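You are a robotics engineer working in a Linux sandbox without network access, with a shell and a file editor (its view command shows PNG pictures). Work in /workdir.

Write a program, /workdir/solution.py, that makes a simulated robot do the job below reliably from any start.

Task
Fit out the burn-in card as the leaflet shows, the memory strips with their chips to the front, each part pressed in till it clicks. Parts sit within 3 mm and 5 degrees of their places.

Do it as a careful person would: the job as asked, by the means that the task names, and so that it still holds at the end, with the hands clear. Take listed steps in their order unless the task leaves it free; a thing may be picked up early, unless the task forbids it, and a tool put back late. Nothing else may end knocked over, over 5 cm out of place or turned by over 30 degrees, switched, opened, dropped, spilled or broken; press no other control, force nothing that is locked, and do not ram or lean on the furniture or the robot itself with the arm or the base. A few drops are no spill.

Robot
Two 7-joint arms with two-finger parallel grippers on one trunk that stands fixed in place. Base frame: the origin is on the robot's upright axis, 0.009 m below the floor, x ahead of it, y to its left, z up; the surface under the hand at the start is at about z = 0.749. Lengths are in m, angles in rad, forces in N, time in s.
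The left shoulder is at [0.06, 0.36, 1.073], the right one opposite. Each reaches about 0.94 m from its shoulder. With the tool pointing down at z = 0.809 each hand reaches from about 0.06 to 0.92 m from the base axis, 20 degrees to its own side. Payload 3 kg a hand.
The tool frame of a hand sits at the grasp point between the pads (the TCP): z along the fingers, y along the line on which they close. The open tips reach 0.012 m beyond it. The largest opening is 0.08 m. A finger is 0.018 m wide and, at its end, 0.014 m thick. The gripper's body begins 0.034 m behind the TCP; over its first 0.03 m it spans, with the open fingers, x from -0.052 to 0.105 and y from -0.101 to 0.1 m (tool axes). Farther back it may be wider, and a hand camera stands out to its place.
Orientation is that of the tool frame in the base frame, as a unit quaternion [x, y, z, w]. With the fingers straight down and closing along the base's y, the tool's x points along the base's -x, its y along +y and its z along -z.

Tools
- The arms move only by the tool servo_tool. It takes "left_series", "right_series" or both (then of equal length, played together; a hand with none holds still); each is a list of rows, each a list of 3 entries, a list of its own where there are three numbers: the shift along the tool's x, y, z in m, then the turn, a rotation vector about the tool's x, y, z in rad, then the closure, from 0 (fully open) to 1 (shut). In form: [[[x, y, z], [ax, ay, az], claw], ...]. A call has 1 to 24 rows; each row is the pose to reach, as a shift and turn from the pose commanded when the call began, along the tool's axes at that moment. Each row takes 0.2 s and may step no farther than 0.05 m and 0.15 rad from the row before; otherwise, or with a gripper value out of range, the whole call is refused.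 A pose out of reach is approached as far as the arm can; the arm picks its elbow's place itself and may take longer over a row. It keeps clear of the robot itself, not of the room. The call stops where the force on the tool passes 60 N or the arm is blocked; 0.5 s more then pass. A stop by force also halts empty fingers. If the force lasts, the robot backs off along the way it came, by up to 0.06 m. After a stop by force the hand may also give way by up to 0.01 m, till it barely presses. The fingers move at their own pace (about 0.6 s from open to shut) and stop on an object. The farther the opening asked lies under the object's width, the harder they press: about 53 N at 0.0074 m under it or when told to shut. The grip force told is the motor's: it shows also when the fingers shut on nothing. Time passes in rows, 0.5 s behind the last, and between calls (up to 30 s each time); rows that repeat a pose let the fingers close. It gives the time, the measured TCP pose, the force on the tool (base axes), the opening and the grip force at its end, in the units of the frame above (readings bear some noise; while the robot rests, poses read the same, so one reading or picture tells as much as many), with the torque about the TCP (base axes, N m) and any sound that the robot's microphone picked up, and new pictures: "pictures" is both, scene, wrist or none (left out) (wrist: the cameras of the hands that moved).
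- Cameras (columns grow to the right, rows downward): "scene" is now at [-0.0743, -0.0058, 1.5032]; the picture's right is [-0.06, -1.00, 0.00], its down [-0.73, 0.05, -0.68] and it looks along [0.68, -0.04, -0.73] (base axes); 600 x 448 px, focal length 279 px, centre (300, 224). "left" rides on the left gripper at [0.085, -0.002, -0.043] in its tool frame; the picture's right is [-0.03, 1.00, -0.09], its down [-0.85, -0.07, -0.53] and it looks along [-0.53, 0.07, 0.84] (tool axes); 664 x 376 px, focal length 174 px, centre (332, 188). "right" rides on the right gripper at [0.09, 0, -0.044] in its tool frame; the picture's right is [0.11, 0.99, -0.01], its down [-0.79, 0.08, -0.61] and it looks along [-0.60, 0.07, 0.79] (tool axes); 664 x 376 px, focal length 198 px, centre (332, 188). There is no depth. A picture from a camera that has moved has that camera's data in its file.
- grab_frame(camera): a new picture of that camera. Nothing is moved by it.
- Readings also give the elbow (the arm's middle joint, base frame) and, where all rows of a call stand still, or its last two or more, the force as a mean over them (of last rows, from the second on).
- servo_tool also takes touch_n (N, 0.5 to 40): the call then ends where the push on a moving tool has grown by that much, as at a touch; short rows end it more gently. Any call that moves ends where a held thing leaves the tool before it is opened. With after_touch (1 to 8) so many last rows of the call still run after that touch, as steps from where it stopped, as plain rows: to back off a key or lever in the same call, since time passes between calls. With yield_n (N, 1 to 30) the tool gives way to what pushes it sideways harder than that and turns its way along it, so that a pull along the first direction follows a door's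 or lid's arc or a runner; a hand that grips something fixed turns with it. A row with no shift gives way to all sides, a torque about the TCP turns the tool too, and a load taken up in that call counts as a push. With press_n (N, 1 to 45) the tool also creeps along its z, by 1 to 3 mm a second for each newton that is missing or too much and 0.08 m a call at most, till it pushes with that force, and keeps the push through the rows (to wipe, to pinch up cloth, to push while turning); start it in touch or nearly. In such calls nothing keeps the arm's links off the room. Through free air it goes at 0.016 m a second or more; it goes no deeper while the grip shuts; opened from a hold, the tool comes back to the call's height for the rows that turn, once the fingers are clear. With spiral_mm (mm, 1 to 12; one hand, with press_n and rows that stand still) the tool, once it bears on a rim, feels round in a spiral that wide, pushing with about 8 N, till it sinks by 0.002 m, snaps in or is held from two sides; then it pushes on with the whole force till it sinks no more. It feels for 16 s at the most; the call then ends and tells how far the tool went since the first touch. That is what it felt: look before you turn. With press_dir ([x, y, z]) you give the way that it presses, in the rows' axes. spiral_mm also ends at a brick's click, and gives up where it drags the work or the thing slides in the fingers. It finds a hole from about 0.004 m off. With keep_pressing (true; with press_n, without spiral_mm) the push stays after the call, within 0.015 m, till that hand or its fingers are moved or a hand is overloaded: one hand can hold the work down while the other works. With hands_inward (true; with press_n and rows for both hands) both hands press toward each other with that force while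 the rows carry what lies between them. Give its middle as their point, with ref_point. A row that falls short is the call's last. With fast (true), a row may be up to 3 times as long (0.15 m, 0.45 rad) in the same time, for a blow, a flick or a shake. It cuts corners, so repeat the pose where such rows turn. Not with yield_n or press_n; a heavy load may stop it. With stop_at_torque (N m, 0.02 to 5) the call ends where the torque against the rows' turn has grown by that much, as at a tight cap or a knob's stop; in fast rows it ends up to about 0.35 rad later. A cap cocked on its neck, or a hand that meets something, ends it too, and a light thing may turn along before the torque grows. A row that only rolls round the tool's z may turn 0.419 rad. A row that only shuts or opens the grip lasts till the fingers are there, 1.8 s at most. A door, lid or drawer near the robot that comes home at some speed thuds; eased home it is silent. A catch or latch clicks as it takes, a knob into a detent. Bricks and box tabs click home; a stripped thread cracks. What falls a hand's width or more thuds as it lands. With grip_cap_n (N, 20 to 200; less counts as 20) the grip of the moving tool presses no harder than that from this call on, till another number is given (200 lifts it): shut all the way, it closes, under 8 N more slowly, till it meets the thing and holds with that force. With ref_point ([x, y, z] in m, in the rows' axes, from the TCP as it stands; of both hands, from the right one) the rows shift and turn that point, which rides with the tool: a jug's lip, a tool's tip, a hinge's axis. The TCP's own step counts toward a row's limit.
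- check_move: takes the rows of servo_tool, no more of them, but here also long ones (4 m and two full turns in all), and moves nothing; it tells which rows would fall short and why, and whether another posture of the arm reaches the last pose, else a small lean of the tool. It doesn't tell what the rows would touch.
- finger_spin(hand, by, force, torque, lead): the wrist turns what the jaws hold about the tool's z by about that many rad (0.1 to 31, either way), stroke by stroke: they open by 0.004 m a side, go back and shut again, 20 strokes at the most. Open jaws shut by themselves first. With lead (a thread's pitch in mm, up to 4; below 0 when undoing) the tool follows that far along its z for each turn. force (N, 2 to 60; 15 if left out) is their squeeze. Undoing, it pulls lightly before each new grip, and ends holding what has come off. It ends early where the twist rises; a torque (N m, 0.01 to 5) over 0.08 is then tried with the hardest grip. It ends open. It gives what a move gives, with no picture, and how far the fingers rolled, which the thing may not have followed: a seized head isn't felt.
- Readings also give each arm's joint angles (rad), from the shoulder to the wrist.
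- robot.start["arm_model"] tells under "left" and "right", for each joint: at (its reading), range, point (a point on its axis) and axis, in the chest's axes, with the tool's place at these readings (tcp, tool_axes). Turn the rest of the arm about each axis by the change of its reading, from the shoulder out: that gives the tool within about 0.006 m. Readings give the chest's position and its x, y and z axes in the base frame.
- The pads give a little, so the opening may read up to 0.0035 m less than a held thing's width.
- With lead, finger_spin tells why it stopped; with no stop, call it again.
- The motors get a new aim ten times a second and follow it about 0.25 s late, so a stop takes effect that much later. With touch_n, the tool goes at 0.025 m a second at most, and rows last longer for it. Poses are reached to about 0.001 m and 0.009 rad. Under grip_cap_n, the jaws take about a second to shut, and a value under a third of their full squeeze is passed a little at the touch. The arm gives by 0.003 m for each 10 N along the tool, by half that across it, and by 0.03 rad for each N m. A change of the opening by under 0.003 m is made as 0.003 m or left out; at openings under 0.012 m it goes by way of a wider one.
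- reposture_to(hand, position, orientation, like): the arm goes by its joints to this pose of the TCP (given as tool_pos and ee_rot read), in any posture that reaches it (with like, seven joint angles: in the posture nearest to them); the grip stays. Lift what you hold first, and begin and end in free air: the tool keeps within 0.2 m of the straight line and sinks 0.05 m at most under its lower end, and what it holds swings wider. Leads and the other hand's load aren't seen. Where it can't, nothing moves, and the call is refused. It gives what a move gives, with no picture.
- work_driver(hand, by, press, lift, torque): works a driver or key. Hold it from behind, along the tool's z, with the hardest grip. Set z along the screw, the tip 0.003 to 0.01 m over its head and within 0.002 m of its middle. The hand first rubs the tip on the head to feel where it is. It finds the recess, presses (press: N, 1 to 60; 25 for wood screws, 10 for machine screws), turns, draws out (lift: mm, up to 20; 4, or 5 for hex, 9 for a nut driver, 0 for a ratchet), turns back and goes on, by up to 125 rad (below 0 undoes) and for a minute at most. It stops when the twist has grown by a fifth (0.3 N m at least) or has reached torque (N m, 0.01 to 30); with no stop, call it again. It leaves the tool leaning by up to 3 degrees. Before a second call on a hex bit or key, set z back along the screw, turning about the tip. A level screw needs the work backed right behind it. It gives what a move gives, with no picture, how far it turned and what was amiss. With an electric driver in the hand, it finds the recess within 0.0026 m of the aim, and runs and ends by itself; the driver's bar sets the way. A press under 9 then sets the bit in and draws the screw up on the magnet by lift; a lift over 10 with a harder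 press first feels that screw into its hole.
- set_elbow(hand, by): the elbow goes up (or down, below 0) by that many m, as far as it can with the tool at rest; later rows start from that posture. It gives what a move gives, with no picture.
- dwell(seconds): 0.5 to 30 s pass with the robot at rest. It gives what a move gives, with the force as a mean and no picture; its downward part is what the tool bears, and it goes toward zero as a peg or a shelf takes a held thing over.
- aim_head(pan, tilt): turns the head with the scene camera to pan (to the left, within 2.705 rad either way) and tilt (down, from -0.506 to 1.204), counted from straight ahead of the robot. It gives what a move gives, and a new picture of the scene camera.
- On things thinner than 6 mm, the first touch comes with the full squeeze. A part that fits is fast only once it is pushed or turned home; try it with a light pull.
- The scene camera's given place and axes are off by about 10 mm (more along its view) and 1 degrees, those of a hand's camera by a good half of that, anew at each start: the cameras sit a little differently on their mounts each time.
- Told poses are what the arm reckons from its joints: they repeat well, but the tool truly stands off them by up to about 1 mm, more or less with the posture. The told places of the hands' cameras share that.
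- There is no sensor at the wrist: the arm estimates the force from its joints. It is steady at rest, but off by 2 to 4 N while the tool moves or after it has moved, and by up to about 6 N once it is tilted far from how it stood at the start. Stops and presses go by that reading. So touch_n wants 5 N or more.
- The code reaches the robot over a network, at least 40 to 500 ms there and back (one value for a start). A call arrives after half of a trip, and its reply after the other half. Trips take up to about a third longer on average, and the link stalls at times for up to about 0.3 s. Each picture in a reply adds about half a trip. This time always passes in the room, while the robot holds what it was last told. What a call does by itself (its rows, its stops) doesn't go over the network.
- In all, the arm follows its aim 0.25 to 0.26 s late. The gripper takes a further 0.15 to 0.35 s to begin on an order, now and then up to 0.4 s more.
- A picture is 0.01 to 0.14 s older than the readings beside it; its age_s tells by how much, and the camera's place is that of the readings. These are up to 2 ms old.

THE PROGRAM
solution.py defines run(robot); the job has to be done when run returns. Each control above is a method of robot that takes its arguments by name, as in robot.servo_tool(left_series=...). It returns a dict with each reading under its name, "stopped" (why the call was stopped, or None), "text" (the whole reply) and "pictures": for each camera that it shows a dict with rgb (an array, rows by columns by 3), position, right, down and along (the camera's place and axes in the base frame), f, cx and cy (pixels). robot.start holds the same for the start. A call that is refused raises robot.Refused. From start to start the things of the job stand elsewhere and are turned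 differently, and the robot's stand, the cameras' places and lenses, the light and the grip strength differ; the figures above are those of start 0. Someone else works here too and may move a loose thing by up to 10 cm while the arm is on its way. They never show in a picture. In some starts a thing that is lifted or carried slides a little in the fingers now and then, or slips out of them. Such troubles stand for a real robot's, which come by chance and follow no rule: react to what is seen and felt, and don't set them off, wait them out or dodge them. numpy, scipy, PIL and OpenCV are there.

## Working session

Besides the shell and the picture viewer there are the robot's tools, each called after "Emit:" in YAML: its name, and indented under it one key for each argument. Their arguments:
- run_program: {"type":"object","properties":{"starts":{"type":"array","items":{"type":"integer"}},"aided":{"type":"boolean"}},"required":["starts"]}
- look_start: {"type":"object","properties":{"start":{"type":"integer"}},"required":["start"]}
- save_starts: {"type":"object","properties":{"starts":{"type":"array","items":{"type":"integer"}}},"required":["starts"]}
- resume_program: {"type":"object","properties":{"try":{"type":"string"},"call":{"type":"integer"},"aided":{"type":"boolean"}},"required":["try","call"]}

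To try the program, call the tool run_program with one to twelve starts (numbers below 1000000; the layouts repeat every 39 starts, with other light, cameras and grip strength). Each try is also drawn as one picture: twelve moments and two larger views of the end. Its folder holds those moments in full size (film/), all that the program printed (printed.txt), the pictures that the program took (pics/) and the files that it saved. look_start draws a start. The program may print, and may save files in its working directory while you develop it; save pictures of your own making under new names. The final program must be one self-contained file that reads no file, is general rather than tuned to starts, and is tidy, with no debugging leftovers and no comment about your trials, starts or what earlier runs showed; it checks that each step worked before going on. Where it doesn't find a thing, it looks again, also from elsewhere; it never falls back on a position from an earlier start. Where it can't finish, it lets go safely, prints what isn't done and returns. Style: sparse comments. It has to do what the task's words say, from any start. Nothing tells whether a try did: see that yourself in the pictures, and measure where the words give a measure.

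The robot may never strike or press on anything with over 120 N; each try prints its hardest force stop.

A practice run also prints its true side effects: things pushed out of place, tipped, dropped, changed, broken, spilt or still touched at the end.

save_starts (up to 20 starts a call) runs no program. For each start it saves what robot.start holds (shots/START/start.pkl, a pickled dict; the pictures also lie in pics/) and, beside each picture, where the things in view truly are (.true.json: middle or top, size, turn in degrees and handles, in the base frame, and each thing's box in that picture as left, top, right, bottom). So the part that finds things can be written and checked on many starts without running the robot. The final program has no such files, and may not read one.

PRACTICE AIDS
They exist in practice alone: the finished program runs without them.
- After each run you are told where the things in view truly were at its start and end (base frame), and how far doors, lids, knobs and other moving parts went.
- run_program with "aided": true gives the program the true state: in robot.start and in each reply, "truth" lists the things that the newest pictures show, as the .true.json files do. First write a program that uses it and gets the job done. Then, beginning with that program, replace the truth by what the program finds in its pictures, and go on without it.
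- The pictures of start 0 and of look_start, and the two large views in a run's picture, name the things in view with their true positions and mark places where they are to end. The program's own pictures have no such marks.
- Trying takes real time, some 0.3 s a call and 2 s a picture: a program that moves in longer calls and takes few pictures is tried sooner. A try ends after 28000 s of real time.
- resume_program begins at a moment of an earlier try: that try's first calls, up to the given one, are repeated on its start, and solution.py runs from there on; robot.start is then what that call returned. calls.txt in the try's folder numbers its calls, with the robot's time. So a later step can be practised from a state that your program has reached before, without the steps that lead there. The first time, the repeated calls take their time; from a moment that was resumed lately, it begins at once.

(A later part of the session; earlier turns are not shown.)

Emit:
run_program:
  starts: [36,37,38]

```text
start 36: the program ran to its end; ended at 1766 s after 1057 calls; force stops 1, the hardest at 60 N; side effects: none; picture: runs/051_start36/film.png
truly, at the start (base frame, m): memory strip middle [0.65, 0.269, 0.766], turned -17.0 degrees; memory strip middle [0.644, 0.249, 0.766], turned 163.0 degrees; memory strip middle [0.637, 0.227, 0.766], turned 163.0 degrees; memory strip middle [0.63, 0.206, 0.766], turned 163.0 degrees; flash carrier middle [0.57, -0.138, 0.756], turned 13.0 degrees; flash carrier middle [0.856, -0.216, 0.756], turned -106.0 degrees; heat sink middle [0.803, -0.28, 0.756], turned -40.0 degrees; orange relay middle [0.612, -0.226, 0.754], turned -131.0 degrees; blade fuse middle [0.786, -0.142, 0.754], turned -39.0 degrees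; blade fuse middle [0.599, -0.055, 0.748], turned 113.0 degrees; bias link middle [0.894, -0.077, 0.75], turned -3.0 degrees; bias link middle [0.759, -0.235, 0.75], turned 125.0 degrees; cube sensor middle [0.602, 0.349, 0.762], turned -96.0 degrees; memory strip holder middle [0.64, 0.237, 0.754], turned -107.0 degrees; clamp thumb nut middle [0.661, 0.341, 0.761], turned -96.0 degrees; round sensor middle [0.608, 0.402, 0.767], turned -96.0 degrees
truly, at the end (base frame, m): memory strip middle [0.728, 0.067, 0.776], turned -81.0 degrees; memory strip middle [0.436, 0.43, 0.747], turned 58.0 degrees; memory strip middle [0.751, 0.07, 0.775], turned -81.0 degrees; memory strip middle [0.774, 0.074, 0.775], turned -81.0 degrees; flash carrier middle [0.66, 0.06, 0.771], turned -81.0 degrees; flash carrier middle [0.653, 0.107, 0.771], turned -81.0 degrees; heat sink middle [0.668, 0.013, 0.771], turned 99.0 degrees; orange relay middle [0.781, -0.025, 0.775], turned 101.0 degrees; blade fuse middle [0.72, -0.035, 0.77], turned 99.0 degrees; blade fuse middle [0.745, -0.031, 0.77], turned 98.0 degrees; bias link middle [0.691, -0.034, 0.772], turned 99.0 degrees; bias link middle [0.664, -0.038, 0.772], turned 100.0 degrees; fixture plate middle [0.607, 0.557, 0.802], turned -81.0 degrees; clamp thumb nut middle [0.667, 0.398, 0.761], turned -96.0 degrees; peg board middle [0.664, 0.369, 0.757], turned -96.0 degrees; clamp thumb nut middle [0.661, 0.341, 0.761], turned -96.0 degrees
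Setback with the link: it has to be laid in the open first.
Setback with the strip: something is in the way of the fingers.
Setback with the fuse: it doesn't click in.
Setback with the fuse: it has to be laid in the open first.
All parts have clicked in.

start 37: the program ran to its end; ended at 2264 s after 1220 calls; force stops 0; side effects: none; picture: runs/051_start37/film.png
truly, at the start (base frame, m): memory strip middle [0.626, 0.223, 0.758], turned 161.0 degrees; memory strip middle [0.616, 0.209, 0.758], turned 160.0 degrees; memory strip middle [0.609, 0.188, 0.758], turned 160.0 degrees; memory strip middle [0.601, 0.167, 0.758], turned 160.0 degrees; flash carrier middle [0.722, 0.024, 0.748], turned 43.0 degrees; flash carrier middle [0.794, -0.241, 0.748], turned 4.0 degrees; heat sink middle [0.439, -0.18, 0.748], turned -11.0 degrees; orange relay middle [0.743, -0.057, 0.746], turned -54.0 degrees; blade fuse middle [0.718, -0.197, 0.744], turned -178.0 degrees; bias link middle [0.444, 0.068, 0.742], turned 149.0 degrees; bias link middle [0.758, -0.156, 0.742], turned -125.0 degrees; spacer sleeve middle [0.636, 0.32, 0.778], turned -86.0 degrees; clamp thumb nut middle [0.579, 0.315, 0.754], turned -86.0 degrees; spacer sleeve middle [0.633, 0.372, 0.778], turned -86.0 degrees; memory strip holder middle [0.612, 0.198, 0.746], turned -110.0 degrees; cube sensor middle [0.524, 0.313, 0.755], turned -86.0 degrees
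truly, at the end (base frame, m): memory strip middle [0.638, 0.019, 0.767], turned -85.0 degrees; memory strip middle [0.592, 0.015, 0.767], turned -85.0 degrees; memory strip middle [0.615, 0.017, 0.767], turned -85.0 degrees; memory strip middle [0.661, 0.021, 0.767], turned -85.0 degrees; flash carrier middle [0.549, 0.015, 0.763], turned -85.0 degrees; flash carrier middle [0.545, 0.061, 0.763], turned -85.0 degrees; heat sink middle [0.553, -0.031, 0.763], turned 95.0 degrees; orange relay middle [0.661, -0.077, 0.766], turned 95.0 degrees; blade fuse middle [0.626, -0.08, 0.762], turned 95.0 degrees; blade fuse middle [0.601, -0.082, 0.762], turned 95.0 degrees; bias link middle [0.572, -0.079, 0.764], turned 95.0 degrees; bias link middle [0.546, -0.081, 0.764], turned 95.0 degrees; fixture plate middle [0.524, 0.533, 0.796], turned -99.0 degrees; socket thumb nut middle [0.663, -0.487, 0.799], turned -48.0 degrees; round sensor middle [0.52, 0.363, 0.76], turned -86.0 degrees; clamp thumb nut middle [0.575, 0.369, 0.754], turned -86.0 degrees
Setback with the strip: something is in the way of the fingers.
Setback with the fuse: it has to be laid in the open first.
Setback with the fuse: it was moved.
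Setback with the fuse: it wasn't found where a hand can take it.
Setback with the link: it can't be fitted as it is held.
All parts have clicked in.

start 38: the program ran to its end; ended at 1740 s after 1107 calls; force stops 0; side effects: none; picture: runs/051_start38/film.png
truly, at the start (base frame, m): memory strip middle [0.722, 0.28, 0.755], turned 172.0 degrees; memory strip middle [0.719, 0.258, 0.755], turned 172.0 degrees; memory strip middle [0.715, 0.236, 0.755], turned 172.0 degrees; memory strip middle [0.712, 0.213, 0.755], turned 172.0 degrees; flash carrier middle [0.4, -0.045, 0.745], turned 153.0 degrees; flash carrier middle [0.581, -0.14, 0.751], turned 167.0 degrees; heat sink middle [0.653, -0.3, 0.745], turned -132.0 degrees; orange relay middle [0.738, -0.099, 0.742], turned -95.0 degrees; blade fuse middle [0.553, 0.225, 0.737], turned 29.0 degrees; blade fuse middle [0.533, 0.036, 0.737], turned -64.0 degrees; bias link middle [0.772, 0.022, 0.739], turned 63.0 degrees; bias link middle [0.779, -0.245, 0.739], turned -33.0 degrees; plug holder middle [0.62, -0.17, 0.742], turned -101.0 degrees; scorched contact block middle [0.548, -0.311, 0.749], turned -125.0 degrees; socket thumb nut middle [0.618, -0.426, 0.796], turned -86.0 degrees; spare part pad middle [0.548, -0.311, 0.738]
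truly, at the end (base frame, m): memory strip middle [0.659, 0.068, 0.764], turned -99.0 degrees; memory strip middle [0.636, 0.071, 0.764], turned -99.0 degrees; memory strip middle [0.682, 0.064, 0.764], turned -99.0 degrees; memory strip middle [0.705, 0.06, 0.764], turned -99.0 degrees; flash carrier middle [0.602, 0.128, 0.76], turned 81.0 degrees; flash carrier middle [0.594, 0.082, 0.76], turned -99.0 degrees; heat sink middle [0.587, 0.036, 0.76], turned -99.0 degrees; orange relay middle [0.681, -0.035, 0.763], turned -100.0 degrees; blade fuse middle [0.622, -0.025, 0.758], turned 82.0 degrees; blade fuse middle [0.646, -0.029, 0.758], turned 81.0 degrees; bias link middle [0.568, -0.011, 0.761], turned 81.0 degrees; socket thumb nut middle [0.623, -0.499, 0.796], turned -86.0 degrees; socket thumb nut middle [0.618, -0.426, 0.796], turned -86.0 degrees; pressure plate middle [0.621, -0.462, 0.784], turned -86.0 degrees; guide frame middle [0.621, -0.462, 0.77], turned -86.0 degrees; new contact block middle [0.621, -0.462, 0.757], turned -86.0 degrees
Setback with the fuse: it can't be fitted as it is held.
Setback with the sink: it was moved.
Setback with the sink: it wasn't found where a hand can take it.
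Setback with the link: it has to be laid in the open first.
All parts have clicked in.
```

View /workdir/runs/051_start36/film.png

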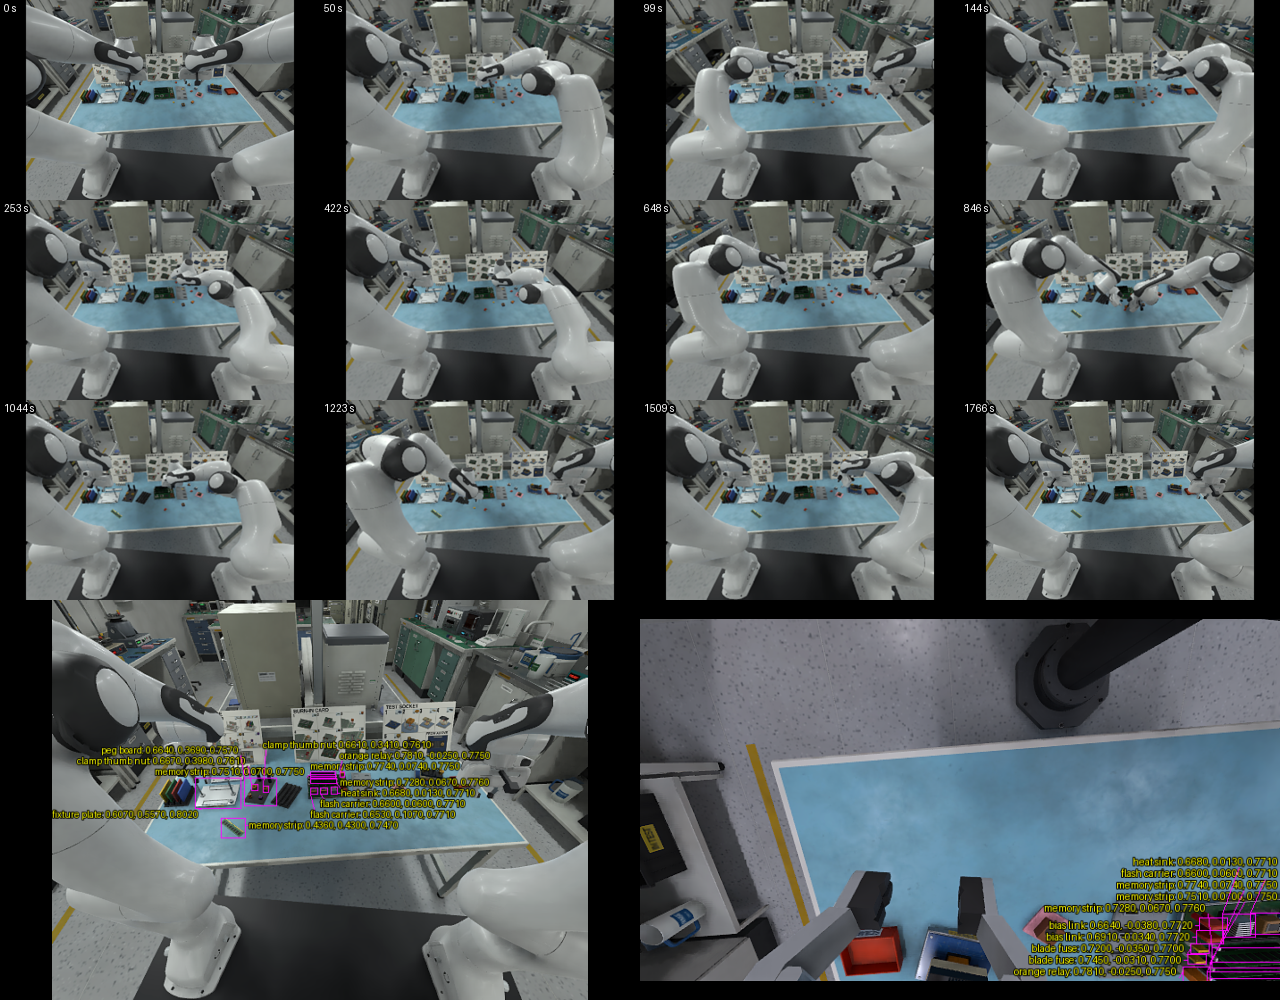

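```bash
cd /workdir && ls runs/051_start36 runs/051_start36/film; ls runs/051_start36/pics | wc -l; cat runs/051_start36/printed.txt; grep -n -i "snap\|thud\|stopp\|left the" runs/051_start36/calls.txt | cut -c1-250 | head -50; head -5 runs/051_start36/calls.txt | cut -c1-400
```

```text
runs/051_start36:
calls.txt
film
film.png
pics
printed.txt
solution.py

runs/051_start36/film:
00_0s.png
01_50s.png
02_99s.png
03_144s.png
04_253s.png
05_422s.png
06_648s.png
07_846s.png
08_1044s.png
09_1223s.png
10_1509s.png
11_1766s.png
488
Setback with the link: it has to be laid in the open first.
Setback with the strip: something is in the way of the fingers.
Setback with the fuse: it doesn't click in.
Setback with the fuse: it has to be laid in the open first.
All parts have clicked in.
1 2.9 s servo_tool
2 5.7 s servo_tool
3 5.8 s grab_frame
4 7.1 s servo_tool
5 7.2 s grab_frame
```

```bash
cd /workdir && cat src/60_job.py
```

```text
# ---------------------------------------------------------------- the job

# The hand's twist, tilt and distance for each calibration picture.
CALIBRATION_VIEWS = np.array([(-130, 25, 195), (-130, -15, 215), (-45, -25, 215), (-45, 5, 330), (-45, 20, 150),
                              (40, -22, 215), (40, 22, 150), (130, 35, 300), (130, 35, 160), (130, 5, 195)])
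# Spots to survey, and offsets at which to feel for a socket, in the card's frame.
SURVEY = np.array([(230, -320), (40, -320), (60, -190), (240, -190), (420, -160), (400, 110), (230, -30), (230, 130),
                   (60, 130), (-110, 130), (-290, 90), (-280, -110), (-110, -190), (-170, -320)])
SEARCH = [(0, 0), (0, -1.2), (0, 1.2), (1.2, 0), (-1.2, 0), (0, 0)]
# Forces of the pushes, each with the greatest height from which a part may be let shoot home under it.
PUSHES = [(12, 20), (20, 20), (28, 9), (36, 6.6), (43, 4.3), (48, 2.6), (50, 2.2)]
# What it costs a plan to change hands, to lay the part down on the way, and to drag it first.
HANDOVER, DETOUR, DRAG = 3, 11, 17
CARD_SHIFT = 35
ATTEMPTS = 12
ATTEMPTS = 9  #D
DEGENERATE_FITS = ValueError, IndexError, cv2.error

Way = namedtuple('Way', 'cost arm part grip width rough pull sweep', defaults=(False, None, ()))


class Job:
    def __init__(self, robot):
        self.robot, self.reply, self.clicked, self.card_lost = robot, robot.start, False, False
        self.bench, self.random = Bench(), np.random.default_rng(0)
        self.arms = [Arm(self, 'right', -1), Arm(self, 'left', 1)]
        self.overview, self.survey_shots, self.hints = [], [], {kind: [] for kind in BODY}
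        self.failed, self.vain_searches = [], 0
        self.kind = self.mouth = self.places = self.card_home = self.rest_force = None

    def note(self, reply):
        self.reply = reply
        self.clicked |= self.rest_force is not None and 'snap' in str(reply.get('heard'))
        if reply.get('heard'): log('  heard', reply.get('heard'))  #D
        for arm in self.arms:
            if arm.load and arm.is_empty:
                arm.load = None
                if not (arm.other.load or self.clicked):
                    self.places = None
                    self.hints[self.kind] += [(arm.pose @ inv(arm.grip))[:3, 3]] * 2
                    log('  lost at', arm.pose[:3, 3].round())  #D
                    arm.aim = arm.pose
                    arm.other.aim = arm.other.pose
                    raise Trouble('it slipped out of the fingers')
        return reply

    @property
    def shape(self):
        return self.bench.shape(self.kind)

    @property
    def seats(self):
        return self.bench.seats(self.kind, self.mouth)

    @property
    def station(self):
        """The spot on the mat in front of the card over which the hands meet."""
        return apply(self.bench.card, np.array([0, -185, -BOARD * self.bench.scale]))

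    def nearest_arm(self, place):
        return min(self.arms, key=lambda arm: norm(place - arm.shoulder))

    # ------------------------------------------------------------ looking

    def look_down(self):
        """Takes pictures from above everything and finds the card roughly."""
        for reach in (0, 70, -70):
            self.overview = []
            for arm in self.arms:
                for y in (400, 60):
                    arm.travel(frame([550 - y / 6 + reach, y * arm.side, 1070], tool(180, 8)))
                    self.overview += arm.shoot_pair(60)
            level = frame([650, 0, self.bench.card[2, 3]])
            spotted = [spot_card(shot, level, 330) for shot in self.overview[2::4]]
            card, _, likeness = max(spotted, key=lambda found: found[2])
            log('card like', round(likeness, 2))  #D
            if likeness > .3:
                return card
        raise Trouble("the card isn't in sight")

    def set_up(self):
        """Finds the card and calibrates both hand cameras on it."""
        bench = self.bench
        bench.card, bench.scale, bench.cloud = self.look_down(), .97, np.zeros((0, 3))
        bench.see(self.overview)
        for arm in self.arms:
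            middle, shots = heading(bench.card[:3, 3] - arm.shoulder) + 180 - 45 * arm.side, []
            for twist, tilt, distance in CALIBRATION_VIEWS + self.random.uniform(-3, 3, CALIBRATION_VIEWS.shape):
                changes = np.array(list(itertools.product((1, .8), range(-30, 31, 10), (0, 40))))
                poses = np.array([viewpoint(bench.card[:3, 3], middle - arm.side * twist * share, tilt + lean,
                                            distance + more) for share, lean, more in changes])
                poses = poses[np.argsort(abs(changes - [1, 0, 0]) @ [60, 1, .5] + 15 * arm.strain(poses))]
                free = bench.wide.depth(apply(poses, np.vstack(hand_points(80)))).max(1) < -10
                if any(map(arm.visit, poses[free & (arm.strain(poses) < .9)][:8:2])):
                    shots.append(arm.shoot())
            if len(shots) < 7:
                raise Trouble("the card can't be seen from enough sides")
            first = arm is self.arms[0]
            card, scale, share = calibrate(shots, bench.card, bench.scale, 4 if first else .1)
            log('cal', arm.name, len(shots), card[:3, 3], round(scale, 4), round(share, 2), arm.camera.error)  #D
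            if share < .4:
                raise Trouble("the card's sockets can't be made out")
            if first:
                bench.card, bench.table, self.card_home = card, card[2, 3] - BOARD * scale, card[:3, 3]
            bench.scale = scale
            front = apply(card, np.array([(x, y, -BOARD) for x in range(-200, 201, 20) for y in range(-220, -99, 20)]))
            arm.camera.mat = np.median(np.vstack([sample(shot.rgb, shot.project(front)[None])[0, shot.sees(front)]
                                                  for shot in shots]), 0)
            arm.offset, arm.aim = arm.offset + (bench.card - card)[:3, 3], shifted(arm.aim, (bench.card - card)[:3, 3])

    def track_card(self, shots):
        """Updates the card's pose; tells whether it was found near where it was."""
        bench = self.bench
        shape, reaches = Shape(bench.card_solids(), spacing=2.5), (8, 6, 4, 3, 2, 2, 1.5, 1.2)
        start = frame([*bench.card[:2, 3], bench.table + BOARD * bench.scale], bench.card[:3, :3])
        fits = [fit_edges(shots, shape, start, FLAT, reaches=reaches[skip:]) for skip in (0, 2, 4)]
        if all(share < .29 for _, share in fits):
            for shift in itertools.product(range(-30, 31, 6), range(-30, 31, 6), [0]):
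                card, share = fit_edges(shots, shape, shifted(start, shift), FLAT, reaches=reaches)
                fits.append((card, share - .08))
        card, share = max(fits, key=lambda fit: fit[1])
        log('  track', difference(card, bench.card)[[0, 1, 2, 5]], np.round([s for _, s in fits[:3]] + [share], 2))  #D
        keep('track', shots, bench.card, card, list(bench.fitted))  #D
        self.card_lost = share < .29
        if not self.card_lost:
            bench.card = card
        return not self.card_lost

    def find_card_again(self):
        bench = self.bench
        bench.card = self.look_down()
        bench.chart()
        if not self.track_card(self.nearest_arm(bench.card[:3, 3]).look(bench.card[:3, 3], 220, 3)):
            raise Trouble("the card's sockets can't be made out")
        self.places = None

    def survey(self):
        """Maps the bench around the card."""
        bench, shots = self.bench, []
        for spot in SURVEY + self.random.uniform(-40, 40, SURVEY.shape) if self.survey_shots else SURVEY[2:-1]:
            place = apply(bench.card, np.r_[spot, -BOARD])
            shots += self.arms[int(spot[0] < 0)].look(place, 235, 1)
        for shot in self.overview:
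            shot.correct(shot.camera.error)
        bench.cloud = np.zeros((0, 3))
        bench.see(self.overview)
        bench.cloud = bench.cloud[bench.cloud[:, 2] > bench.table + 60]
        self.survey_shots, self.places = shots, {}
        for place in self.likely_places('holder')[:2]:
            holder, share = locate_holder(self.shots_of(place), bench.shape('holder'), place, bench.table)
            log('holder', holder[:3, 3], round(share, 2), len(shots))  #D
            if share > .33:
                bench.stands['holder'] = holder
                break
        bench.see(shots)
        keep('survey', shots, bench.cloud, bench.card, bench.stands, list(bench.fitted))  #D

    def likely_places(self, kind):
        bench = self.bench
        known = placed(bench.card_solids(), bench.card)
        places = likely_places(self.survey_shots[::2], kind, apply(bench.card, np.array([50, 0, -BOARD])), 500, known)
        return [place for place in places[:20] if bench.near.depth(place) < 55 and self.shots_of(place)]

    def shots_of(self, place):
        pairs = [pair for pair in zip(self.survey_shots[::2], self.survey_shots[1::2])
                 if pair[0].sees(place[None])[0] and self.bench.in_sight(place, pair[0].eye[None])[0]]
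        return sum(sorted(pairs, key=lambda pair: norm(pair[0].eye - place))[:3], ())

    def leads(self):
        """The places at which to look for the part, the likeliest first."""
        bench, kind = self.bench, self.kind
        if self.card_lost:
            self.find_card_again()
        if self.places is None:
            self.survey()
        if kind not in self.places:
            places = self.likely_places(kind)[:6]
            if kind == 'sink':
                places += filter(self.shots_of, bench.lumps())
            if kind != 'strip':
                scene = Shape(bench.known(), spacing=4)
                fits = [locate(self.shots_of(place), self.shape, place, bench.table, scene) for place in places]
                log('leads', [(T[:2, 3].round().tolist(), round(float(share), 2)) for T, share in fits])  #D
                places = [np.r_[T[:2, 3], max(apply(T, self.shape.corners)[:, 2].min(), bench.table + 5)]
                          for T, share in sorted(fits, key=lambda fit: -fit[1]) if share > .3]
            self.places[kind] = [tuple(place) for place in places[:5]]
        self.places[kind][:0] = [(x, y, 5 + bench.exact.depth(np.array([x, y, 0]))) for x, y, _ in self.hints[kind]]
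        self.hints[kind] = []
        return self.places[kind]

    def defer(self, lead):
        self.places[self.kind].sort(key=lambda other: other == lead)

    def sightings(self, leads):
        """Looks closely at the leads; yields each with the poses of the parts found there."""
        bench, kind = self.bench, self.kind
        for lead in list(leads):
            place = np.array(lead)
            shots = self.nearest_arm(place).look(place + (20 if kind == 'strip' else 5) * Z, 150, 3)
            if len(shots) < 4:
                continue
            if bench.is_on_card(frame(place + 20 * Z)) and not self.track_card(shots[::2]):
                raise Trouble('the card was moved')
            bench.see(shots)
            keep('look', shots, kind, place, bench.table, bench.known())  #D
            poses = self.strips(shots, place) if kind == 'strip' else self.loose_part(shots, place)
            if poses:
                yield lead, poses
            else:
                self.places[kind].remove(lead)

    def loose_part(self, shots, place, racked=()):
        """The part's pose in a list, which is empty if it doesn't fit the shots or another kind fits them better."""
        bench, scene = self.bench, Shape(self.bench.known(racked), spacing=4)
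        T, share = locate(shots, self.shape, place, bench.table, scene)
        log('  locate', T[:3, 3], round(share, 2), off(self, T))  #D
        if share < max(.5 - .03 * self.vain_searches, .42) or bench.is_fitted(T):
            return []
        for kind in BODY.keys() - {self.kind, 'strip'} if share < .7 and self.kind != 'strip' else ():
            rival, rival_share = locate(shots, bench.shape(kind), place, bench.table, scene)
            if rival_share > share and norm((rival - T)[:3, 3]) < 18:
                log('  rather', kind, round(rival_share, 2))  #D
                return []
        return [T]

    def strips(self, shots, place):
        """The poses of the strips near the place, in their rack or astray."""
        bench, upright = self.bench, self.upright_strips(shots, place)
        racked = list(filter(bench.is_racked, upright))
        for stray in self.loose_part(shots, place, racked) if len(racked + bench.fitted) < len(RACK_SLOTS) else ():
            return [stray] + [T for T in upright if norm((abs(apply(inv(stray) @ T, 15 * Z)) - 15 * Z)[1:]) > 6]
        return upright

    def upright_strips(self, shots, place, aside=45):
        """Also finds the rack in which they stand."""
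        bench = self.bench
        strips = list(filter(bench.could_stand, standing_strips(shots, place, bench.table, bench.scale)))
        if not strips:
            return []
        middle, across = np.mean(strips, 0)[:3, 3], .75 * strips[0][:3, 1]
        arm = self.nearest_arm(middle)
        if norm((middle - place)[:2]) > aside and (nearer := arm.look(middle + 5 * Z, 150, 3)):
            return self.upright_strips(nearer, middle, 2 * aside)
        shots = [arm.shoot() for _ in arm.views(middle, 150, (Z + across, Z - across))] + shots[2::2]
        keep('strips', shots, strips)  #D
        fits = refine_strips(shots, self.shape, strips, bench.table + RACKED * bench.scale)
        for (T, share), S in zip(fits, strips): log('  strip', difference(inv(S) @ T, np.eye(4)).round(1), round(share, 2), off(self, T))  #D
        rack, share = locate_rack(shots, bench.shape('rack'), [T for T, _ in fits], bench.table, bench.scale)
        log('  rack', rack[:2, 3], round(share, 2))  #D
        if share > .42:
            bench.stands['rack'] = rack
        return [T for T, share in fits if share > (.25 if bench.is_racked(T) else .4)]

    # ------------------------------------------------------------ planning

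    def pose_costs(self, poses, gap):
        """For each arm, the costs of bringing its hand to the poses."""
        path = np.array([poses, shifted(poses, 50 * Z), poses @ frame(-45 * Z)])
        strains = {arm: arm.strain(path).max(0) for arm in self.arms}
        costs = np.full(len(poses), np.inf)
        k = np.flatnonzero((np.minimum(*strains.values()) < 1) & (poses[:, 2, 2] < -.55))
        costs[k] = self.bench.crowding(poses[k], gap)
        return {arm: np.where(strain < 1, costs + 2 * strain ** 2 + np.maximum(arm.posture(poses)[0] - 711, 0), np.inf)
                for arm, strain in strains.items()}

    def seat_costs(self, grips, gaps):
        """For each arm, the costs of pressing the part in with the grips, either way round."""
        costs = [[self.pose_costs(seat @ grips, gap) for gap in gaps] for seat in self.seats]
        return {arm: np.max([[cost[arm] for cost in row] for row in costs], 1) for arm in self.arms}

    def weigh_seating(self, limit=5.5):
        """Works out for each arm what each grip would cost at the socket, and the grips to take a part over with."""
< truncated lines 275-489 >
...er.route(outside) + viewer.line(outside, view) + [view])
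            shots.append(viewer.shoot_other())
        viewer.go(outside)
        keep('held', shots, self.kind, inv(arm.grip))  #D
        T, share = locate_held(shots, self.shape, inv(arm.grip) @ BOTH_WAYS[:2 if self.kind == 'strip' else 1], .5, 48)
        log('  held', arm.name, difference(T, inv(arm.grip)).round(1), round(share, 2), off(self, arm.pose @ T))  #D
        if share < .4:
            raise Trouble("it can't be made out in the fingers")
        arm.grip = inv(T)

    def hand_over(self, giver):
        """Has the other hand look at the part and take it over if it can; gives the arm that then holds it."""
        taker, shots = giver.other, []
        T, planned = self.meeting(giver)
        giver.travel(T @ giver.grip)
        taker.jaws, views = 50, taker.approach(T @ planned)
        taker.travel(views[0], together=True)
        for view in views:
            taker.go(view)
            shots.append(taker.shoot_other())
        keep('offer', shots, self.kind, inv(giver.grip))  #D
        slid, turned = (locate_held(shots, self.shape, [inv(giver.grip)], .01, play) for play in (0, 48))
        T, share = turned if turned[1] > slid[1] + .2 else slid
        log('  offer', giver.name, difference(T, inv(giver.grip)).round(1), round(share, 2), off(self, giver.pose @ T))  #D
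        if share < .45:
            taker.go(views[0])
            self.inspect(giver)
            return giver
        giver.grip, T = centred(inv(T)), giver.pose @ T
        offer = self.taker_for(giver, lambda grip: norm(difference(grip, planned)[3:]) < 22, -.9)
        if not offer:
            taker.go(views[0])
            return giver
        _, width, grip = offer
        log('  taker', round(_, 1), 'w', round(width), grip[:3, 3], grip[:3, 2])  #D
        taker.jaws = width + SLACK
        taker.go(T @ grip @ frame(-35 * Z))
        taker.go(T @ grip @ frame(-18 * Z), 9)
        if taker.feel(taker.aim[:3, 2] * 18, 3) > 1.5:
            taker.go(T @ grip @ frame(-45 * Z), 8)
            raise Trouble('the hands are in the way of each other')
        taker.close_on(self.shape, T, width)
        if taker.gap > width + .6:  # it has closed on the giver's fingers
            taker.let_go()
            return giver
        giver.let_go()
        return taker

    def put_down(self, arm):
        """Lays the part on a free spot that both hands reach."""
        bench, shape = self.bench, arm.load
        spots = self.station + list(itertools.product(range(-80, 21, 20), range(-160, 161, 20), [0]))
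        room = cv2.distanceTransform((bench.near.heights < bench.table).astype(np.uint8), cv2.DIST_L2, 3) * AREA[2]
        spot = spots[np.argmax(np.minimum(room[bench.near.cells(spots)], 85) - norm(spots - self.station, axis=1) / 10)]
        turns = np.array([tool(azimuth, tilt) for azimuth in range(0, 360, 30) for tilt in range(-30, 51, 2)])
        parts = frame(spot, turns @ arm.grip[:3, :3].T)
        parts = shifted(parts, np.outer(bench.table - apply(parts, shape.corners)[..., 2].min(1), Z))
        poses = parts @ arm.grip
        tips = apply(poses, hand_points(round(arm.gap))[0])[..., 2].min(1)
        costs = self.pose_costs(shifted(poses, np.outer(np.maximum(bench.table - tips, 0), Z)), arm.gap + SLACK)[arm]
        costs += [norm(difference(levelled(shape, T), T)) / 3 for T in parts]
        arm.travel(shifted(poses[costs.argmin()], 25 * Z))
        arm.feel(-30 * Z, 1.5)
        arm.let_go()
        self.hints[self.kind].append(spot)

    def hover(self, arm, way):
        """Brings the part close over its socket, looking where the card now is; tells whether it got there."""
        plunge, shots, self.rest_force = PLUNGE[self.kind] * self.bench.scale, [], None
        arm.travel(shifted(self.seats[way] @ arm.grip, (plunge + 50) * Z))
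        for height in (12, 5):
            shots.append(arm.shoot())
            if not self.track_card(shots):
                raise Trouble('the card was moved')
            goal = shifted(self.seats[way] @ arm.grip, (plunge + height) * Z)
            drop = (goal - arm.aim)[:3, 3] * Z
            if norm(difference(shifted(arm.aim, drop), goal)) > 1.5:
                arm.go(shifted(goal, -drop), 12)
            if arm.feel(drop, 4) > 2:
                arm.go(shifted(arm.aim, 20 * Z), 5)
                return False
        return True

    def insert(self, arm, way):
        """Feels the part into its socket and presses it; tells whether it may be let go there."""
        home, plunge, rim = self.seats[way] @ arm.grip, PLUNGE[self.kind] * self.bench.scale, 0
        self.clicked, self.rest_force = False, arm.read('ft_force')
        # A strip's slot has a wide, tight funnel: it wants a push, not a search.
        for k, offset in enumerate(SEARCH[:1] if self.kind == 'strip' else SEARCH):
            if k:
                arm.go(shifted(arm.aim, 4 * Z))
            arm.go(shifted(home, self.bench.card[:3, :3] @ [*offset, max(plunge, rim - 1) + 4]), 4)
            arm.feel((home - arm.aim)[2, 3] * Z, 1)
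            log('  touch', offset, difference(arm.pose, home).round(1), arm.read('ft_force') - self.rest_force, off(self, arm.pose @ inv(arm.grip)))  #D
            height = (arm.pose - home)[2, 3]
            entered, rim = self.clicked or height < max(plunge - 1.6, rim - 2.8), max(rim, height)
            if entered or height > plunge + 7:
                break
        if height < plunge + 7:
            self.press(arm, home, np.inf if entered else max(plunge + .3, height - 2.5))
            log('  pressed', self.clicked, difference(arm.pose, home).round(1))  #D
        return self.clicked or (entered and self.kind != 'strip') or arm.feel(25 * Z, 2, 12) > 15

    def press(self, arm, home, rim):
        """Pushes straight down, harder step by step till it clicks, but only gently while it is higher than the rim."""
        for force, highest in PUSHES:
            height = (arm.pose - home)[2, 3]
            if self.clicked or not -2.5 < height < highest or (force > 20 and height > rim):
                break
            missing = force * Z - (arm.read('ft_force') - self.rest_force)
            outward = unit((arm.aim[:3, 3] - arm.shoulder) * [1, 1, 0])
            goal = shifted(arm.aim, -missing * [.12, .12, .5] - .1 * missing[2] * outward)
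            stopped = arm.play(arm.line(arm.aim, goal, 1.5) + [goal] * 2)
            log('   push', (arm.pose - arm.aim)[:3, 3].round(1), (arm.read('ft_force') - self.rest_force).round(), round((arm.pose - home)[2, 3], 1))  #D
            if stopped:
                break
        arm.play(arm.line(arm.aim, frame(arm.pose[:3, 3], arm.aim[:3, :3]), 4))

    def fingertip_pose(self):
        """An arm and the pose in which its closed fingertips would rest on the middle of the seated part."""
        turns = np.array([tool(azimuth, tilt) for azimuth in (90, -90) for tilt in range(-24, 25, 8)])
        tips = 12 * Z - np.outer(np.sign(turns[:, 2, 0].round(2)), X) * 9 * (BODY[self.kind][1] > 12)
        poses = self.seats[0] @ frame(self.shape.corners[:, 2].max() * Z, turns) @ frame(-tips)
        ways = [(cost + 8 * abs(pose[2, 0]), arm, pose) for arm, costs in self.pose_costs(poses, 0).items()
                for cost, pose in zip(costs, poses) if cost < np.inf]
        for _, arm, pose in sorted(ways, key=lambda way: way[0]):
            if arm.reaches(pose):
                return arm, pose
        raise Trouble('no hand gets at its socket')

    def press_with_fingertips(self):
        arm, home = self.fingertip_pose()
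        arm.set_jaws(0, grip_cap_n=20)
        arm.travel(shifted(home, 25 * Z))
        self.rest_force = arm.read('ft_force')
        arm.feel(-26 * Z, 1.5)
        log('  fingertips', arm.name, home[:3, 2], (arm.pose - home)[2, 3])  #D
        if (arm.pose - home)[2, 3] < PLUNGE[self.kind]:
            self.press(arm, home, PLUNGE[self.kind] - 1)
        arm.go(shifted(home, 25 * Z), 8)
        if not self.clicked:
            raise Trouble("it doesn't click in")

    def seat(self, arm):
        """Brings the held part into its socket, by way of the other hand if need be, and presses it home."""
        balked = 0
        for _ in range(6):
            _, awkward = hold_costs([arm.grip], np.array(BODY[self.kind]) * self.bench.scale / 2)
            costs = self.seat_costs(shifted(arm.grip, .7 * Z)[None], [arm.gap + SLACK - 2])[arm][:, 0] + awkward
            log('  seat cost', costs)  #D
            way = next((k for k in np.argsort(costs) if costs[k] < 10 and arm.reaches(self.seats[k] @ arm.grip)), None)
            if way is None or arm.holds_by_rim:
                arm = self.hand_over(arm)
                continue
            if self.hover(arm, way) and self.insert(arm, way):
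                return arm.let_go()
            balked += 1
            if balked == 3:
                self.hints[self.kind].append(self.seats[0][:3, 3])
                break
            self.inspect(arm)
        raise Trouble("it doesn't go into its socket")

    def make_room(self):
        """Draws the card a little forward if a hand could hardly get at its hindmost slot."""
        bench = self.bench
        self.leads()
        self.weigh_seating()
        if any(takers and takers[0][0] < 4 for takers in self.takers.values()):
            return
        hands, angles = self.seats[0] @ frame(9 * Z, np.array([tool(0), tool(180)])), np.arange(-90, 91, 10)
        goals = self.card_home - CARD_SHIFT * turn(np.outer(angles, Z)) @ bench.card[:3, 1]
        pulls = (goals - bench.card[:3, 3]) * [1, 1, 0]
        costs = [np.min([*self.pose_costs(shifted(hands, pull), SLACK).values()], initial=6) + bench.cover(pull) / 20
                 for pull in pulls]
        pull = pulls[np.argmin(costs + abs(angles) / 60)]
        log('  room', np.round(costs, 1), pull)  #D
        if norm(pull) > 10:
            self.pull_card(pull)
            raise Trouble('the card had to be drawn forward first')

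    def pull_card(self, pull):
        """Slides the card over the mat by one of its sockets."""
        bench, width = self.bench, 25 * self.bench.scale
        poses = bench.card @ frame(np.r_[-26, -52, 0] * bench.scale + 14 * Z, np.array([tool(0), tool(180)]))
        costs = [self.pose_costs(shifted(poses, share * pull), width + SLACK) for share in (0, 1)]
        ways = sorted(itertools.product(self.arms, (0, 1)), key=lambda way: sum(cost[way[0]][way[1]] for cost in costs))
        for arm, pose in ((arm, poses[k]) for arm, k in ways if costs[0][arm][k] < np.inf and arm.reaches(poses[k])):
            arm.jaws, self.card_lost = width + SLACK, True
            arm.travel(shifted(pose, 30 * Z))
            if arm.feel(-30 * Z, 3) < 2:
                arm.set_jaws(0, grip_cap_n=20)
                log('  card held', arm.name, arm.gap, arm.read('ft_force'))  #D
                if abs(arm.gap - width) < 4:
                    arm.feel(pull, 2, 30)
                log('  card pulled', (arm.pose - pose)[:3, 3], arm.read('ft_force'))  #D
            return arm.let_go()

    def will_be_barred(self, T):
        """Tells whether the fitted strips would leave hardly a way to the part at T."""
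        bench = self.bench
        bench.chart([apply(T, self.shape.corners)], 5, [apply(bench.seats(kind, mouth)[0], bench.shape(kind).corners)
                                                        for kind, mouths in STEPS[:2] for mouth in mouths])
        ways = self.rough_ways(T)
        bench.chart()
        log('  barred?', len(ways))  #D
        return len(ways) < 60

    def bring_forward(self):
        """Lays in the open any part of the kind that is on the card, or behind it where it couldn't be got at later."""
        bench, hinted = self.bench, len(self.hints[self.kind])
        leads = [lead for k, lead in enumerate(self.leads())
                 if k < hinted or (abs(apply(inv(bench.card), np.array(lead)) - [0, 130, 0]) < [190, 50, 50]).all()]
        self.weigh_seating(0)
        for lead, (T,) in self.sightings(leads):
            if (bench.is_on_card(T) or self.will_be_barred(T)) and self.pick(lead, [T]):
                self.free_hands()

    def fit(self):
        """One go at fetching a part and fitting it."""
        bench, self.clicked, self.rest_force = self.bench, False, None
        leads = self.leads()
        self.weigh_seating()
        if not any(self.takers.values()):
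            self.places = None
            raise Trouble('no hand gets at its socket')
        arm = next(filter(None, itertools.starmap(self.pick, self.sightings(leads))), None)
        if not arm:
            self.places, self.vain_searches = None, self.vain_searches + 1
            raise Trouble("it wasn't found where a hand can take it")
        self.seat(arm)
        if not self.clicked:
            self.hints[self.kind].append(self.seats[0][:3, 3])
            self.press_with_fingertips()
            self.hints[self.kind].pop()
        bench.fitted.append((self.kind, inv(bench.card) @ self.seats[0]))
        bench.chart()
        self.failed, self.vain_searches = [], 0
        log('  fitted', off(self, self.seats[0]))  #D

    def free_hands(self):
        for arm in self.arms:
            if arm.load and arm.is_empty:
                arm.load = self.places = None
        for arm in self.arms:
            if arm.load and arm.other.load:
                arm.let_go()
            elif arm.load:
                self.put_down(arm)

    def stand_clear(self):
        for arm in self.arms:
            arm.park()

    def persist(self, step, attempts):
        for _ in range(attempts):
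            log(self.kind, self.mouth, 't', self.reply['time_s'])  #D
            try:
                self.free_hands()
                step()
                return True
            except (Trouble, self.robot.Refused, *DEGENERATE_FITS) as trouble:
                log('TROUBLE', trouble)  #D
                if not isinstance(trouble, Trouble): log('CRASH', traceback.format_exc()[-900:])  #D
                #F print(f'Setback with the {self.kind}: {trouble}.')
        return False


def run(robot):
    job = Job(robot)
    sockets = [(kind, mouth) for kind, mouths in STEPS for mouth in mouths]
    job.kind, job.mouth = sockets[0]
    if job.persist(job.set_up, 3):
        job.persist(job.make_room, 3)
        for job.kind, (job.mouth, *_) in STEPS[1:]:
            job.persist(job.bring_forward, 5)
        for job.kind, job.mouth in sockets:
            if job.kind in SKIP: continue  #D
            if not job.persist(job.fit, ATTEMPTS):
                job.failed, FAILS[:] = [], FAILS + [1]  #D
                if len(FAILS) < 2: continue  #D
                break
    left = [kind for kind, _ in sockets[len(job.bench.fitted):]]
    job.persist(job.stand_clear, 3)
    #F print(f'Not fitted: {", ".join(left)}.' if left else 'All parts have clicked in.')
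```

```bash
cd /workdir && sed -n 272,492p src/60_job.py
```

```text
    def weigh_seating(self, limit=5.5):
        """Works out for each arm what each grip would cost at the socket, and the grips to take a part over with."""
        self.seating, self.takers = [], {arm: [] for arm in self.arms}
        for width, grips, weak, awkward in grips_of(self.kind, self.bench.scale):
            k = np.flatnonzero(awkward < limit)
            self.seating.append({arm: np.full(len(grips), np.inf) for arm in self.arms})
            for arm, costs in self.seat_costs(grips[k], [width, width + SLACK]).items():
                self.seating[-1][arm][k] = costs = costs.min(0) + awkward[k] + weak[k]
                self.takers[arm] += [(costs[i], width, grips[k[i]]) for i in np.argsort(costs)[:250] if costs[i] < 8]
        for takers in self.takers.values():
            takers.sort(key=lambda taker: taker[0])

    def pick_costs(self, poses, width):
        """For each arm, the costs of gripping in the poses; one like an earlier attempt costs more."""
        raised = shifted(poses, .8 * Z)
        extra = 6 * (1 + poses[:, 2, 2]) + self.bench.tightness(raised, width + SLACK)
        for failed in self.failed:
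            likeness = abs(poses[:, :3, 1] @ failed[:3, 1]) * (poses[:, :3, 2] @ failed[:3, 2])
            extra = extra + 3 * likeness ** 8 * np.exp(-norm((poses - failed)[:, :3, 3], axis=1) / 15)
        return [(arm, costs + extra) for arm, costs in self.pose_costs(raised, width + SLACK).items()]

    def handing_costs(self, giver, grips, width):
        takers = self.takers[giver.other]
        costs, choices = best_takers(grips, width, takers, .8)
        axes = facing(grips[:, :3, 2], np.array([takers[k][2][:3, 2] for k in choices]), giver.side)
        return HANDOVER + costs + np.minimum(giver.strain(frame(self.station + 70 * Z, axes) @ grips), 1.5) ** 2

    def ways_to_pick(self, T):
        """The ways to pick up the part at T, with the cost of what has to follow."""
        ways = []
        for (width, grips, weak, _), seating in zip(grips_of(self.kind, self.bench.scale), self.seating):
            for arm, costs in self.pick_costs(T @ grips, width):
                costs = costs + weak
                k = np.flatnonzero(costs < min(costs) + 6)
                onward = np.minimum(seating[arm][k], DETOUR)
                if len(k) and self.takers[arm.other] and min(costs[k] + onward) > min(costs) + HANDOVER:
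                    onward = np.minimum(onward, self.handing_costs(arm, grips[k], width))
                ways += [Way(cost, arm, T, grip, width) for cost, grip in zip(costs[k] + onward, grips[k])]
        if all(way.cost > DETOUR + 2 for way in ways):
            ways += self.rough_ways(T)
            if self.kind == 'strip':
                ways += self.scooping_ways(T) if self.bench.is_ramp(self.shape, T) else self.righting_ways(T)
        if all(way.cost > DRAG for way in ways) and self.bench.would_slide(self.shape, T):
            ways += self.dragging_ways(T)
        return [way for way in ways if way.cost < 55]

    def rough_ways(self, T):
        ways = []
        for width, poses in rough_grips(self.shape, T):
            for arm, costs in self.pick_costs(poses, width):
                pads = apply(inv(T) @ poses, 7 * Z[None])[:, 0]
                aside = norm(pads / [25 if self.kind == 'strip' else 6, 6, 6], axis=1)
                costs = costs + DETOUR + width / 12 + aside
                ways += [Way(cost, arm, T, grip, width, True) for cost, grip in zip(costs, inv(T) @ poses) if cost < 30]
        return ways

    def righting_ways(self, T):
        ways = []
        for width, poses in righting_grips(self.shape, T):
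            extra = DETOUR + self.bench.crowding(poses, 2) + norm((poses - T)[:, :3, 3], axis=1) / 12
            for arm, costs in self.pick_costs(poses, width):
                ways += [Way(cost, arm, T, grip, width, True) for cost, grip in zip(costs + extra, inv(T) @ poses)]
        return ways

    def scooping_ways(self, T, width=6):
        poses, extra, sweep = scooping_grips(self.shape, T, width + SLACK)
        extra += DETOUR + 2 + self.bench.crowding(shifted(poses, sum(sweep)), width + SLACK)
        return [Way(cost, arm, T, grip, width, True, sweep=sweep) for arm, costs in self.pick_costs(poses, width - 2)
                for cost, grip in zip(costs + extra, inv(T) @ poses)]

    def dragging_ways(self, T):
        (poses, aside), ways = touches(self.shape, T), []
        for arm, costs in self.pick_costs(poses, -SLACK) if len(poses) else ():
            costs = costs + DRAG + 3 * aside
            k = np.argsort(costs)[:120]
            for snag, pull in self.bench.ways_out(self.shape, T):
                track = [shifted(poses[k], share * pull + .8 * Z) for share in (.35, .7, 1)]
                snag += self.random.uniform(0, len(self.failed))
                totals = costs[k] + snag + np.max([self.pose_costs(later, 0)[arm] for later in track], 0)
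                ways += [Way(cost, arm, T, grip, 0, True, pull) for cost, grip in zip(totals, inv(T) @ poses[k])]
        return ways

    def taker_for(self, giver, suits, room):
        """The cost, width and grip with which the other hand can best take the part over, if there is one."""
        takers = [taker for taker in self.takers[giver.other] if suits(taker[2])]
        costs, choices = best_takers(giver.grip[None], giver.gap + 1, takers, room)
        return (costs[0], *takers[choices[0]][1:]) if costs[0] < np.inf else None

    def meeting(self, giver):
        """A low, free pose of the part for handing it over, and the other hand's grip on it."""
        taker, options = giver.other, []
        leans = np.array(list(itertools.product((-15, 0, 15), (-30, -15, 0, 15), (-30, 0, 30))))
        shifts = np.array(list(itertools.product((-35, 0, 25, 70), range(-120, 121, 60), (55, 70, 90, 125))))
        extra = np.add.outer(norm(shifts[:, :2], axis=1) / 400 + shifts[:, 2] / 50, norm(leans, axis=1) / 100).ravel()
        offers = [self.taker_for(giver, lambda grip: grip[:3, 1] @ axis > .9, -.4) for axis in (X, Y, Z, -X, -Y, -Z)]
        for cost, _, grip in filter(None, offers):
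            axes = facing(giver.grip[:3, 2], grip[:3, 2], giver.side)
            poses = frame(self.station + shifts[:, None], turn(leans) @ axes).reshape(-1, 4, 4)
            path = [poses @ grip, *taker.approach(poses @ grip)]
            strain = np.max([giver.strain(poses @ giver.grip), *map(taker.strain, path)], 0)
            options += [(strain[k] + extra[k] + cost / 3, poses[k], grip) for k in np.flatnonzero(strain < .9)]
        options.sort(key=lambda option: option[0])
        free = ((T, grip) for _, T, grip in options[:100] + options[100:2000:10]
                if self.bench.crowding(np.array([T @ giver.grip, T @ grip, *taker.approach(T @ grip)]), 50).max() < .3)
        for T, grip in itertools.islice(free, 0, 40, 4):
            if giver.reaches(T @ giver.grip) and taker.reaches(T @ grip):
                log('  meeting', (T[:3, 3] - self.station).round(), [o and round(float(o[0]), 1) for o in offers], grip[:3, 3], grip[:3, 2])  #D
                return T, grip
        log('  offers', [o and round(float(o[0]), 1) for o in offers], len(options))  #D
        raise Trouble("it can't be fitted as it is held")

    # ------------------------------------------------------------ handling

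    def pick(self, lead, poses):
        """Takes up one of the parts at the poses, if there is a way; gives the arm that holds it."""
        bench, shape = self.bench, self.shape
        solids, margin, ways = [apply(T, shape.corners) for T in poses], 12 if self.kind == 'strip' else 5, []
        for T, solid in zip(poses, solids):
            bench.chart(solids, margin, [other for other in solids if other is not solid])
            ways += self.ways_to_pick(T)
        ways.sort(key=lambda way: way.cost + 25 * bench.is_racked(way.part) + 10 * (way.pull is not None))
        bench.chart()
        way = next((way for way in ways[:5] + ways[5:100:5] if way.arm.reaches(way.part @ way.grip)), None)
        if not way:
            log('  no way', len(ways), ways[:1] and ways[0][0])  #D
            return None
        log('  pick', way.arm.name, round(way.cost, 1), 'rough' * way.rough, way.pull if way.pull is not None else '', 'w', round(way.width), 'tilt', round(norm(way.arm.coordinates(way.part @ way.grip)[3:6])), 'grip', way.grip[:3, 3], off(self, way.part))  #D
        self.failed.append(way.part @ way.grip)
        if len(self.failed) > 2:
            self.defer(lead)
        if way.pull is not None:
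            self.drag(way)
            raise Trouble('it had to be drawn into the open first')
        self.take(way)
        if len(poses) == 1:
            self.defer(lead)
        bench.cloud = bench.beside([apply(way.part, shape.corners)], margin)
        bench.chart()
        if way.rough and self.kind == 'strip' and way.arm.gap < 3:
            way.arm.set_jaws(0, grip_cap_n=200)
            way.arm.grip = centred(way.arm.grip, Y)
            self.inspect(way.arm)
        elif way.rough:
            raise Trouble('it has to be laid in the open first')
        return way.arm

    def come_near(self, way, gap):
        """Brings the hand close to the part and checks that it is still there; gives its pose and the shot."""
        way.arm.jaws = gap
        way.arm.travel(way.part @ way.grip @ frame(-45 * Z))
        shot = way.arm.shoot()
        seen, share = fit_edges([shot], self.shape, way.part, (1, 1, .3, .01, .01, 1), reaches=(3, 2, 1.5, 1.2))
        log('  confirm', difference(seen, way.part)[[0, 1, 2, 5]], round(share, 2))  #D
        keep('confirm', [shot], self.kind, way.part)  #D
        if share < (.2 if self.kind == 'strip' else .3):
            raise Trouble('it was moved')
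        return way.part if self.kind == 'strip' else seen, shot

    def drag(self, way):
        arm, (T, _) = way.arm, self.come_near(way, 0)
        self.hints[self.kind].append(T[:3, 3] + way.pull * .8)
        arm.go(shifted(T @ way.grip, 18 * Z), 10)
        if arm.feel(-27 * Z, 1.5) < 14:
            log('  drag', (arm.aim - T @ way.grip)[2, 3], arm.read('ft_force'))  #D
            arm.go(shifted(arm.aim, -3 * Z))
            arm.feel(way.pull, 2, 30 if way.pull[2] < -1 else 11)
            log('  dragged', (arm.pose - T @ way.grip)[:3, 3], arm.read('ft_force'))  #D
        arm.go(shifted(arm.aim, 30 * Z), 8)

    def take(self, way):
        """Grips the part and lifts it free of any stand."""
        arm, grip, width = way.arm, way.grip, way.width
        T, shot = self.come_near(way, width + SLACK)
        above, goal = arm.aim, T @ grip
        arm.go(goal @ frame(-45 * Z))
        grounded = self.bench.exact.depth(apply(goal, hand_points(round(width))[0])).max() > -1.6
        left = arm.feel(goal[:3, 2] * 30, 4)
        left = left + 15 if left else arm.feel(goal[:3, 2] * (15 + 3 * grounded), 1.5)
        log('  down', grounded, round(left, 1), arm.read('ft_force'))  #D
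        if left > (7 if grounded else 2.5):
            arm.go(above, 8)
            raise Trouble('something is in the way of the fingers')
        if grounded and left:  # the hand backs off after a touch
            arm.go(shifted(arm.aim, -min(left, 3) * Z))
        for shift in way.sweep:
            T = shifted(T, shift - unit(shift) * arm.feel(shift, 2, 9))
            log('  swept', (T - way.part)[:3, 3], arm.read('ft_force'))  #D
        arm.close_on(self.shape, T, width, width if way.rough else 4)
        if T[2, 2] < .95 or self.bench.is_on_mat(self.shape, T):
            return arm.go(shifted(arm.aim, 22 * Z), 4)
        arm.wiggle_up()
        arm.go(above, 8)
        after = arm.shoot(); keep('lift', [shot, after], self.kind); log('  change', round(change(shot, after), 4))  #D
        if change(shot, after) > .02:  #D
        #F if change(shot, arm.shoot()) > .02:
            arm.go(shifted(goal, 18 * Z), 8)
            arm.feel(-18 * Z, 3)
            arm.let_go()
            raise Trouble('its holder came along with it')

    def inspect(self, arm):
        """Shows the part to the other hand's camera to learn how it sits in the fingers."""
        viewer, shots = arm.other, []
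        holding = frame(self.station + 120 * Z, tool(-90 * arm.side, 70))
        middle = inv(arm.grip)[:3, 3] * [1, 1, 0]
        eye = apply(holding, np.array([115, 0, 70] if self.kind == 'strip' else [78, 0, 56]))
        view = viewpoint(eye, 90 * arm.side, 60, 0)
        outside = shifted(view, [0, 120 * viewer.side, 30])
        for roll in (-30, 45, 120, 190):
            pose = holding @ frame(R=turn(Z * roll * arm.side)) @ frame(-middle)
            if shots:
                arm.play(arm.line(arm.aim, pose) + [pose])
            else:
                viewer.park()
                arm.play(arm.route(pose))
                viewer.jaws = 80
                viewer.play(viewer.route(outside) + viewer.line(outside, view) + [view])
            shots.append(viewer.shoot_other())
        viewer.go(outside)
        keep('held', shots, self.kind, inv(arm.grip))  #D
```

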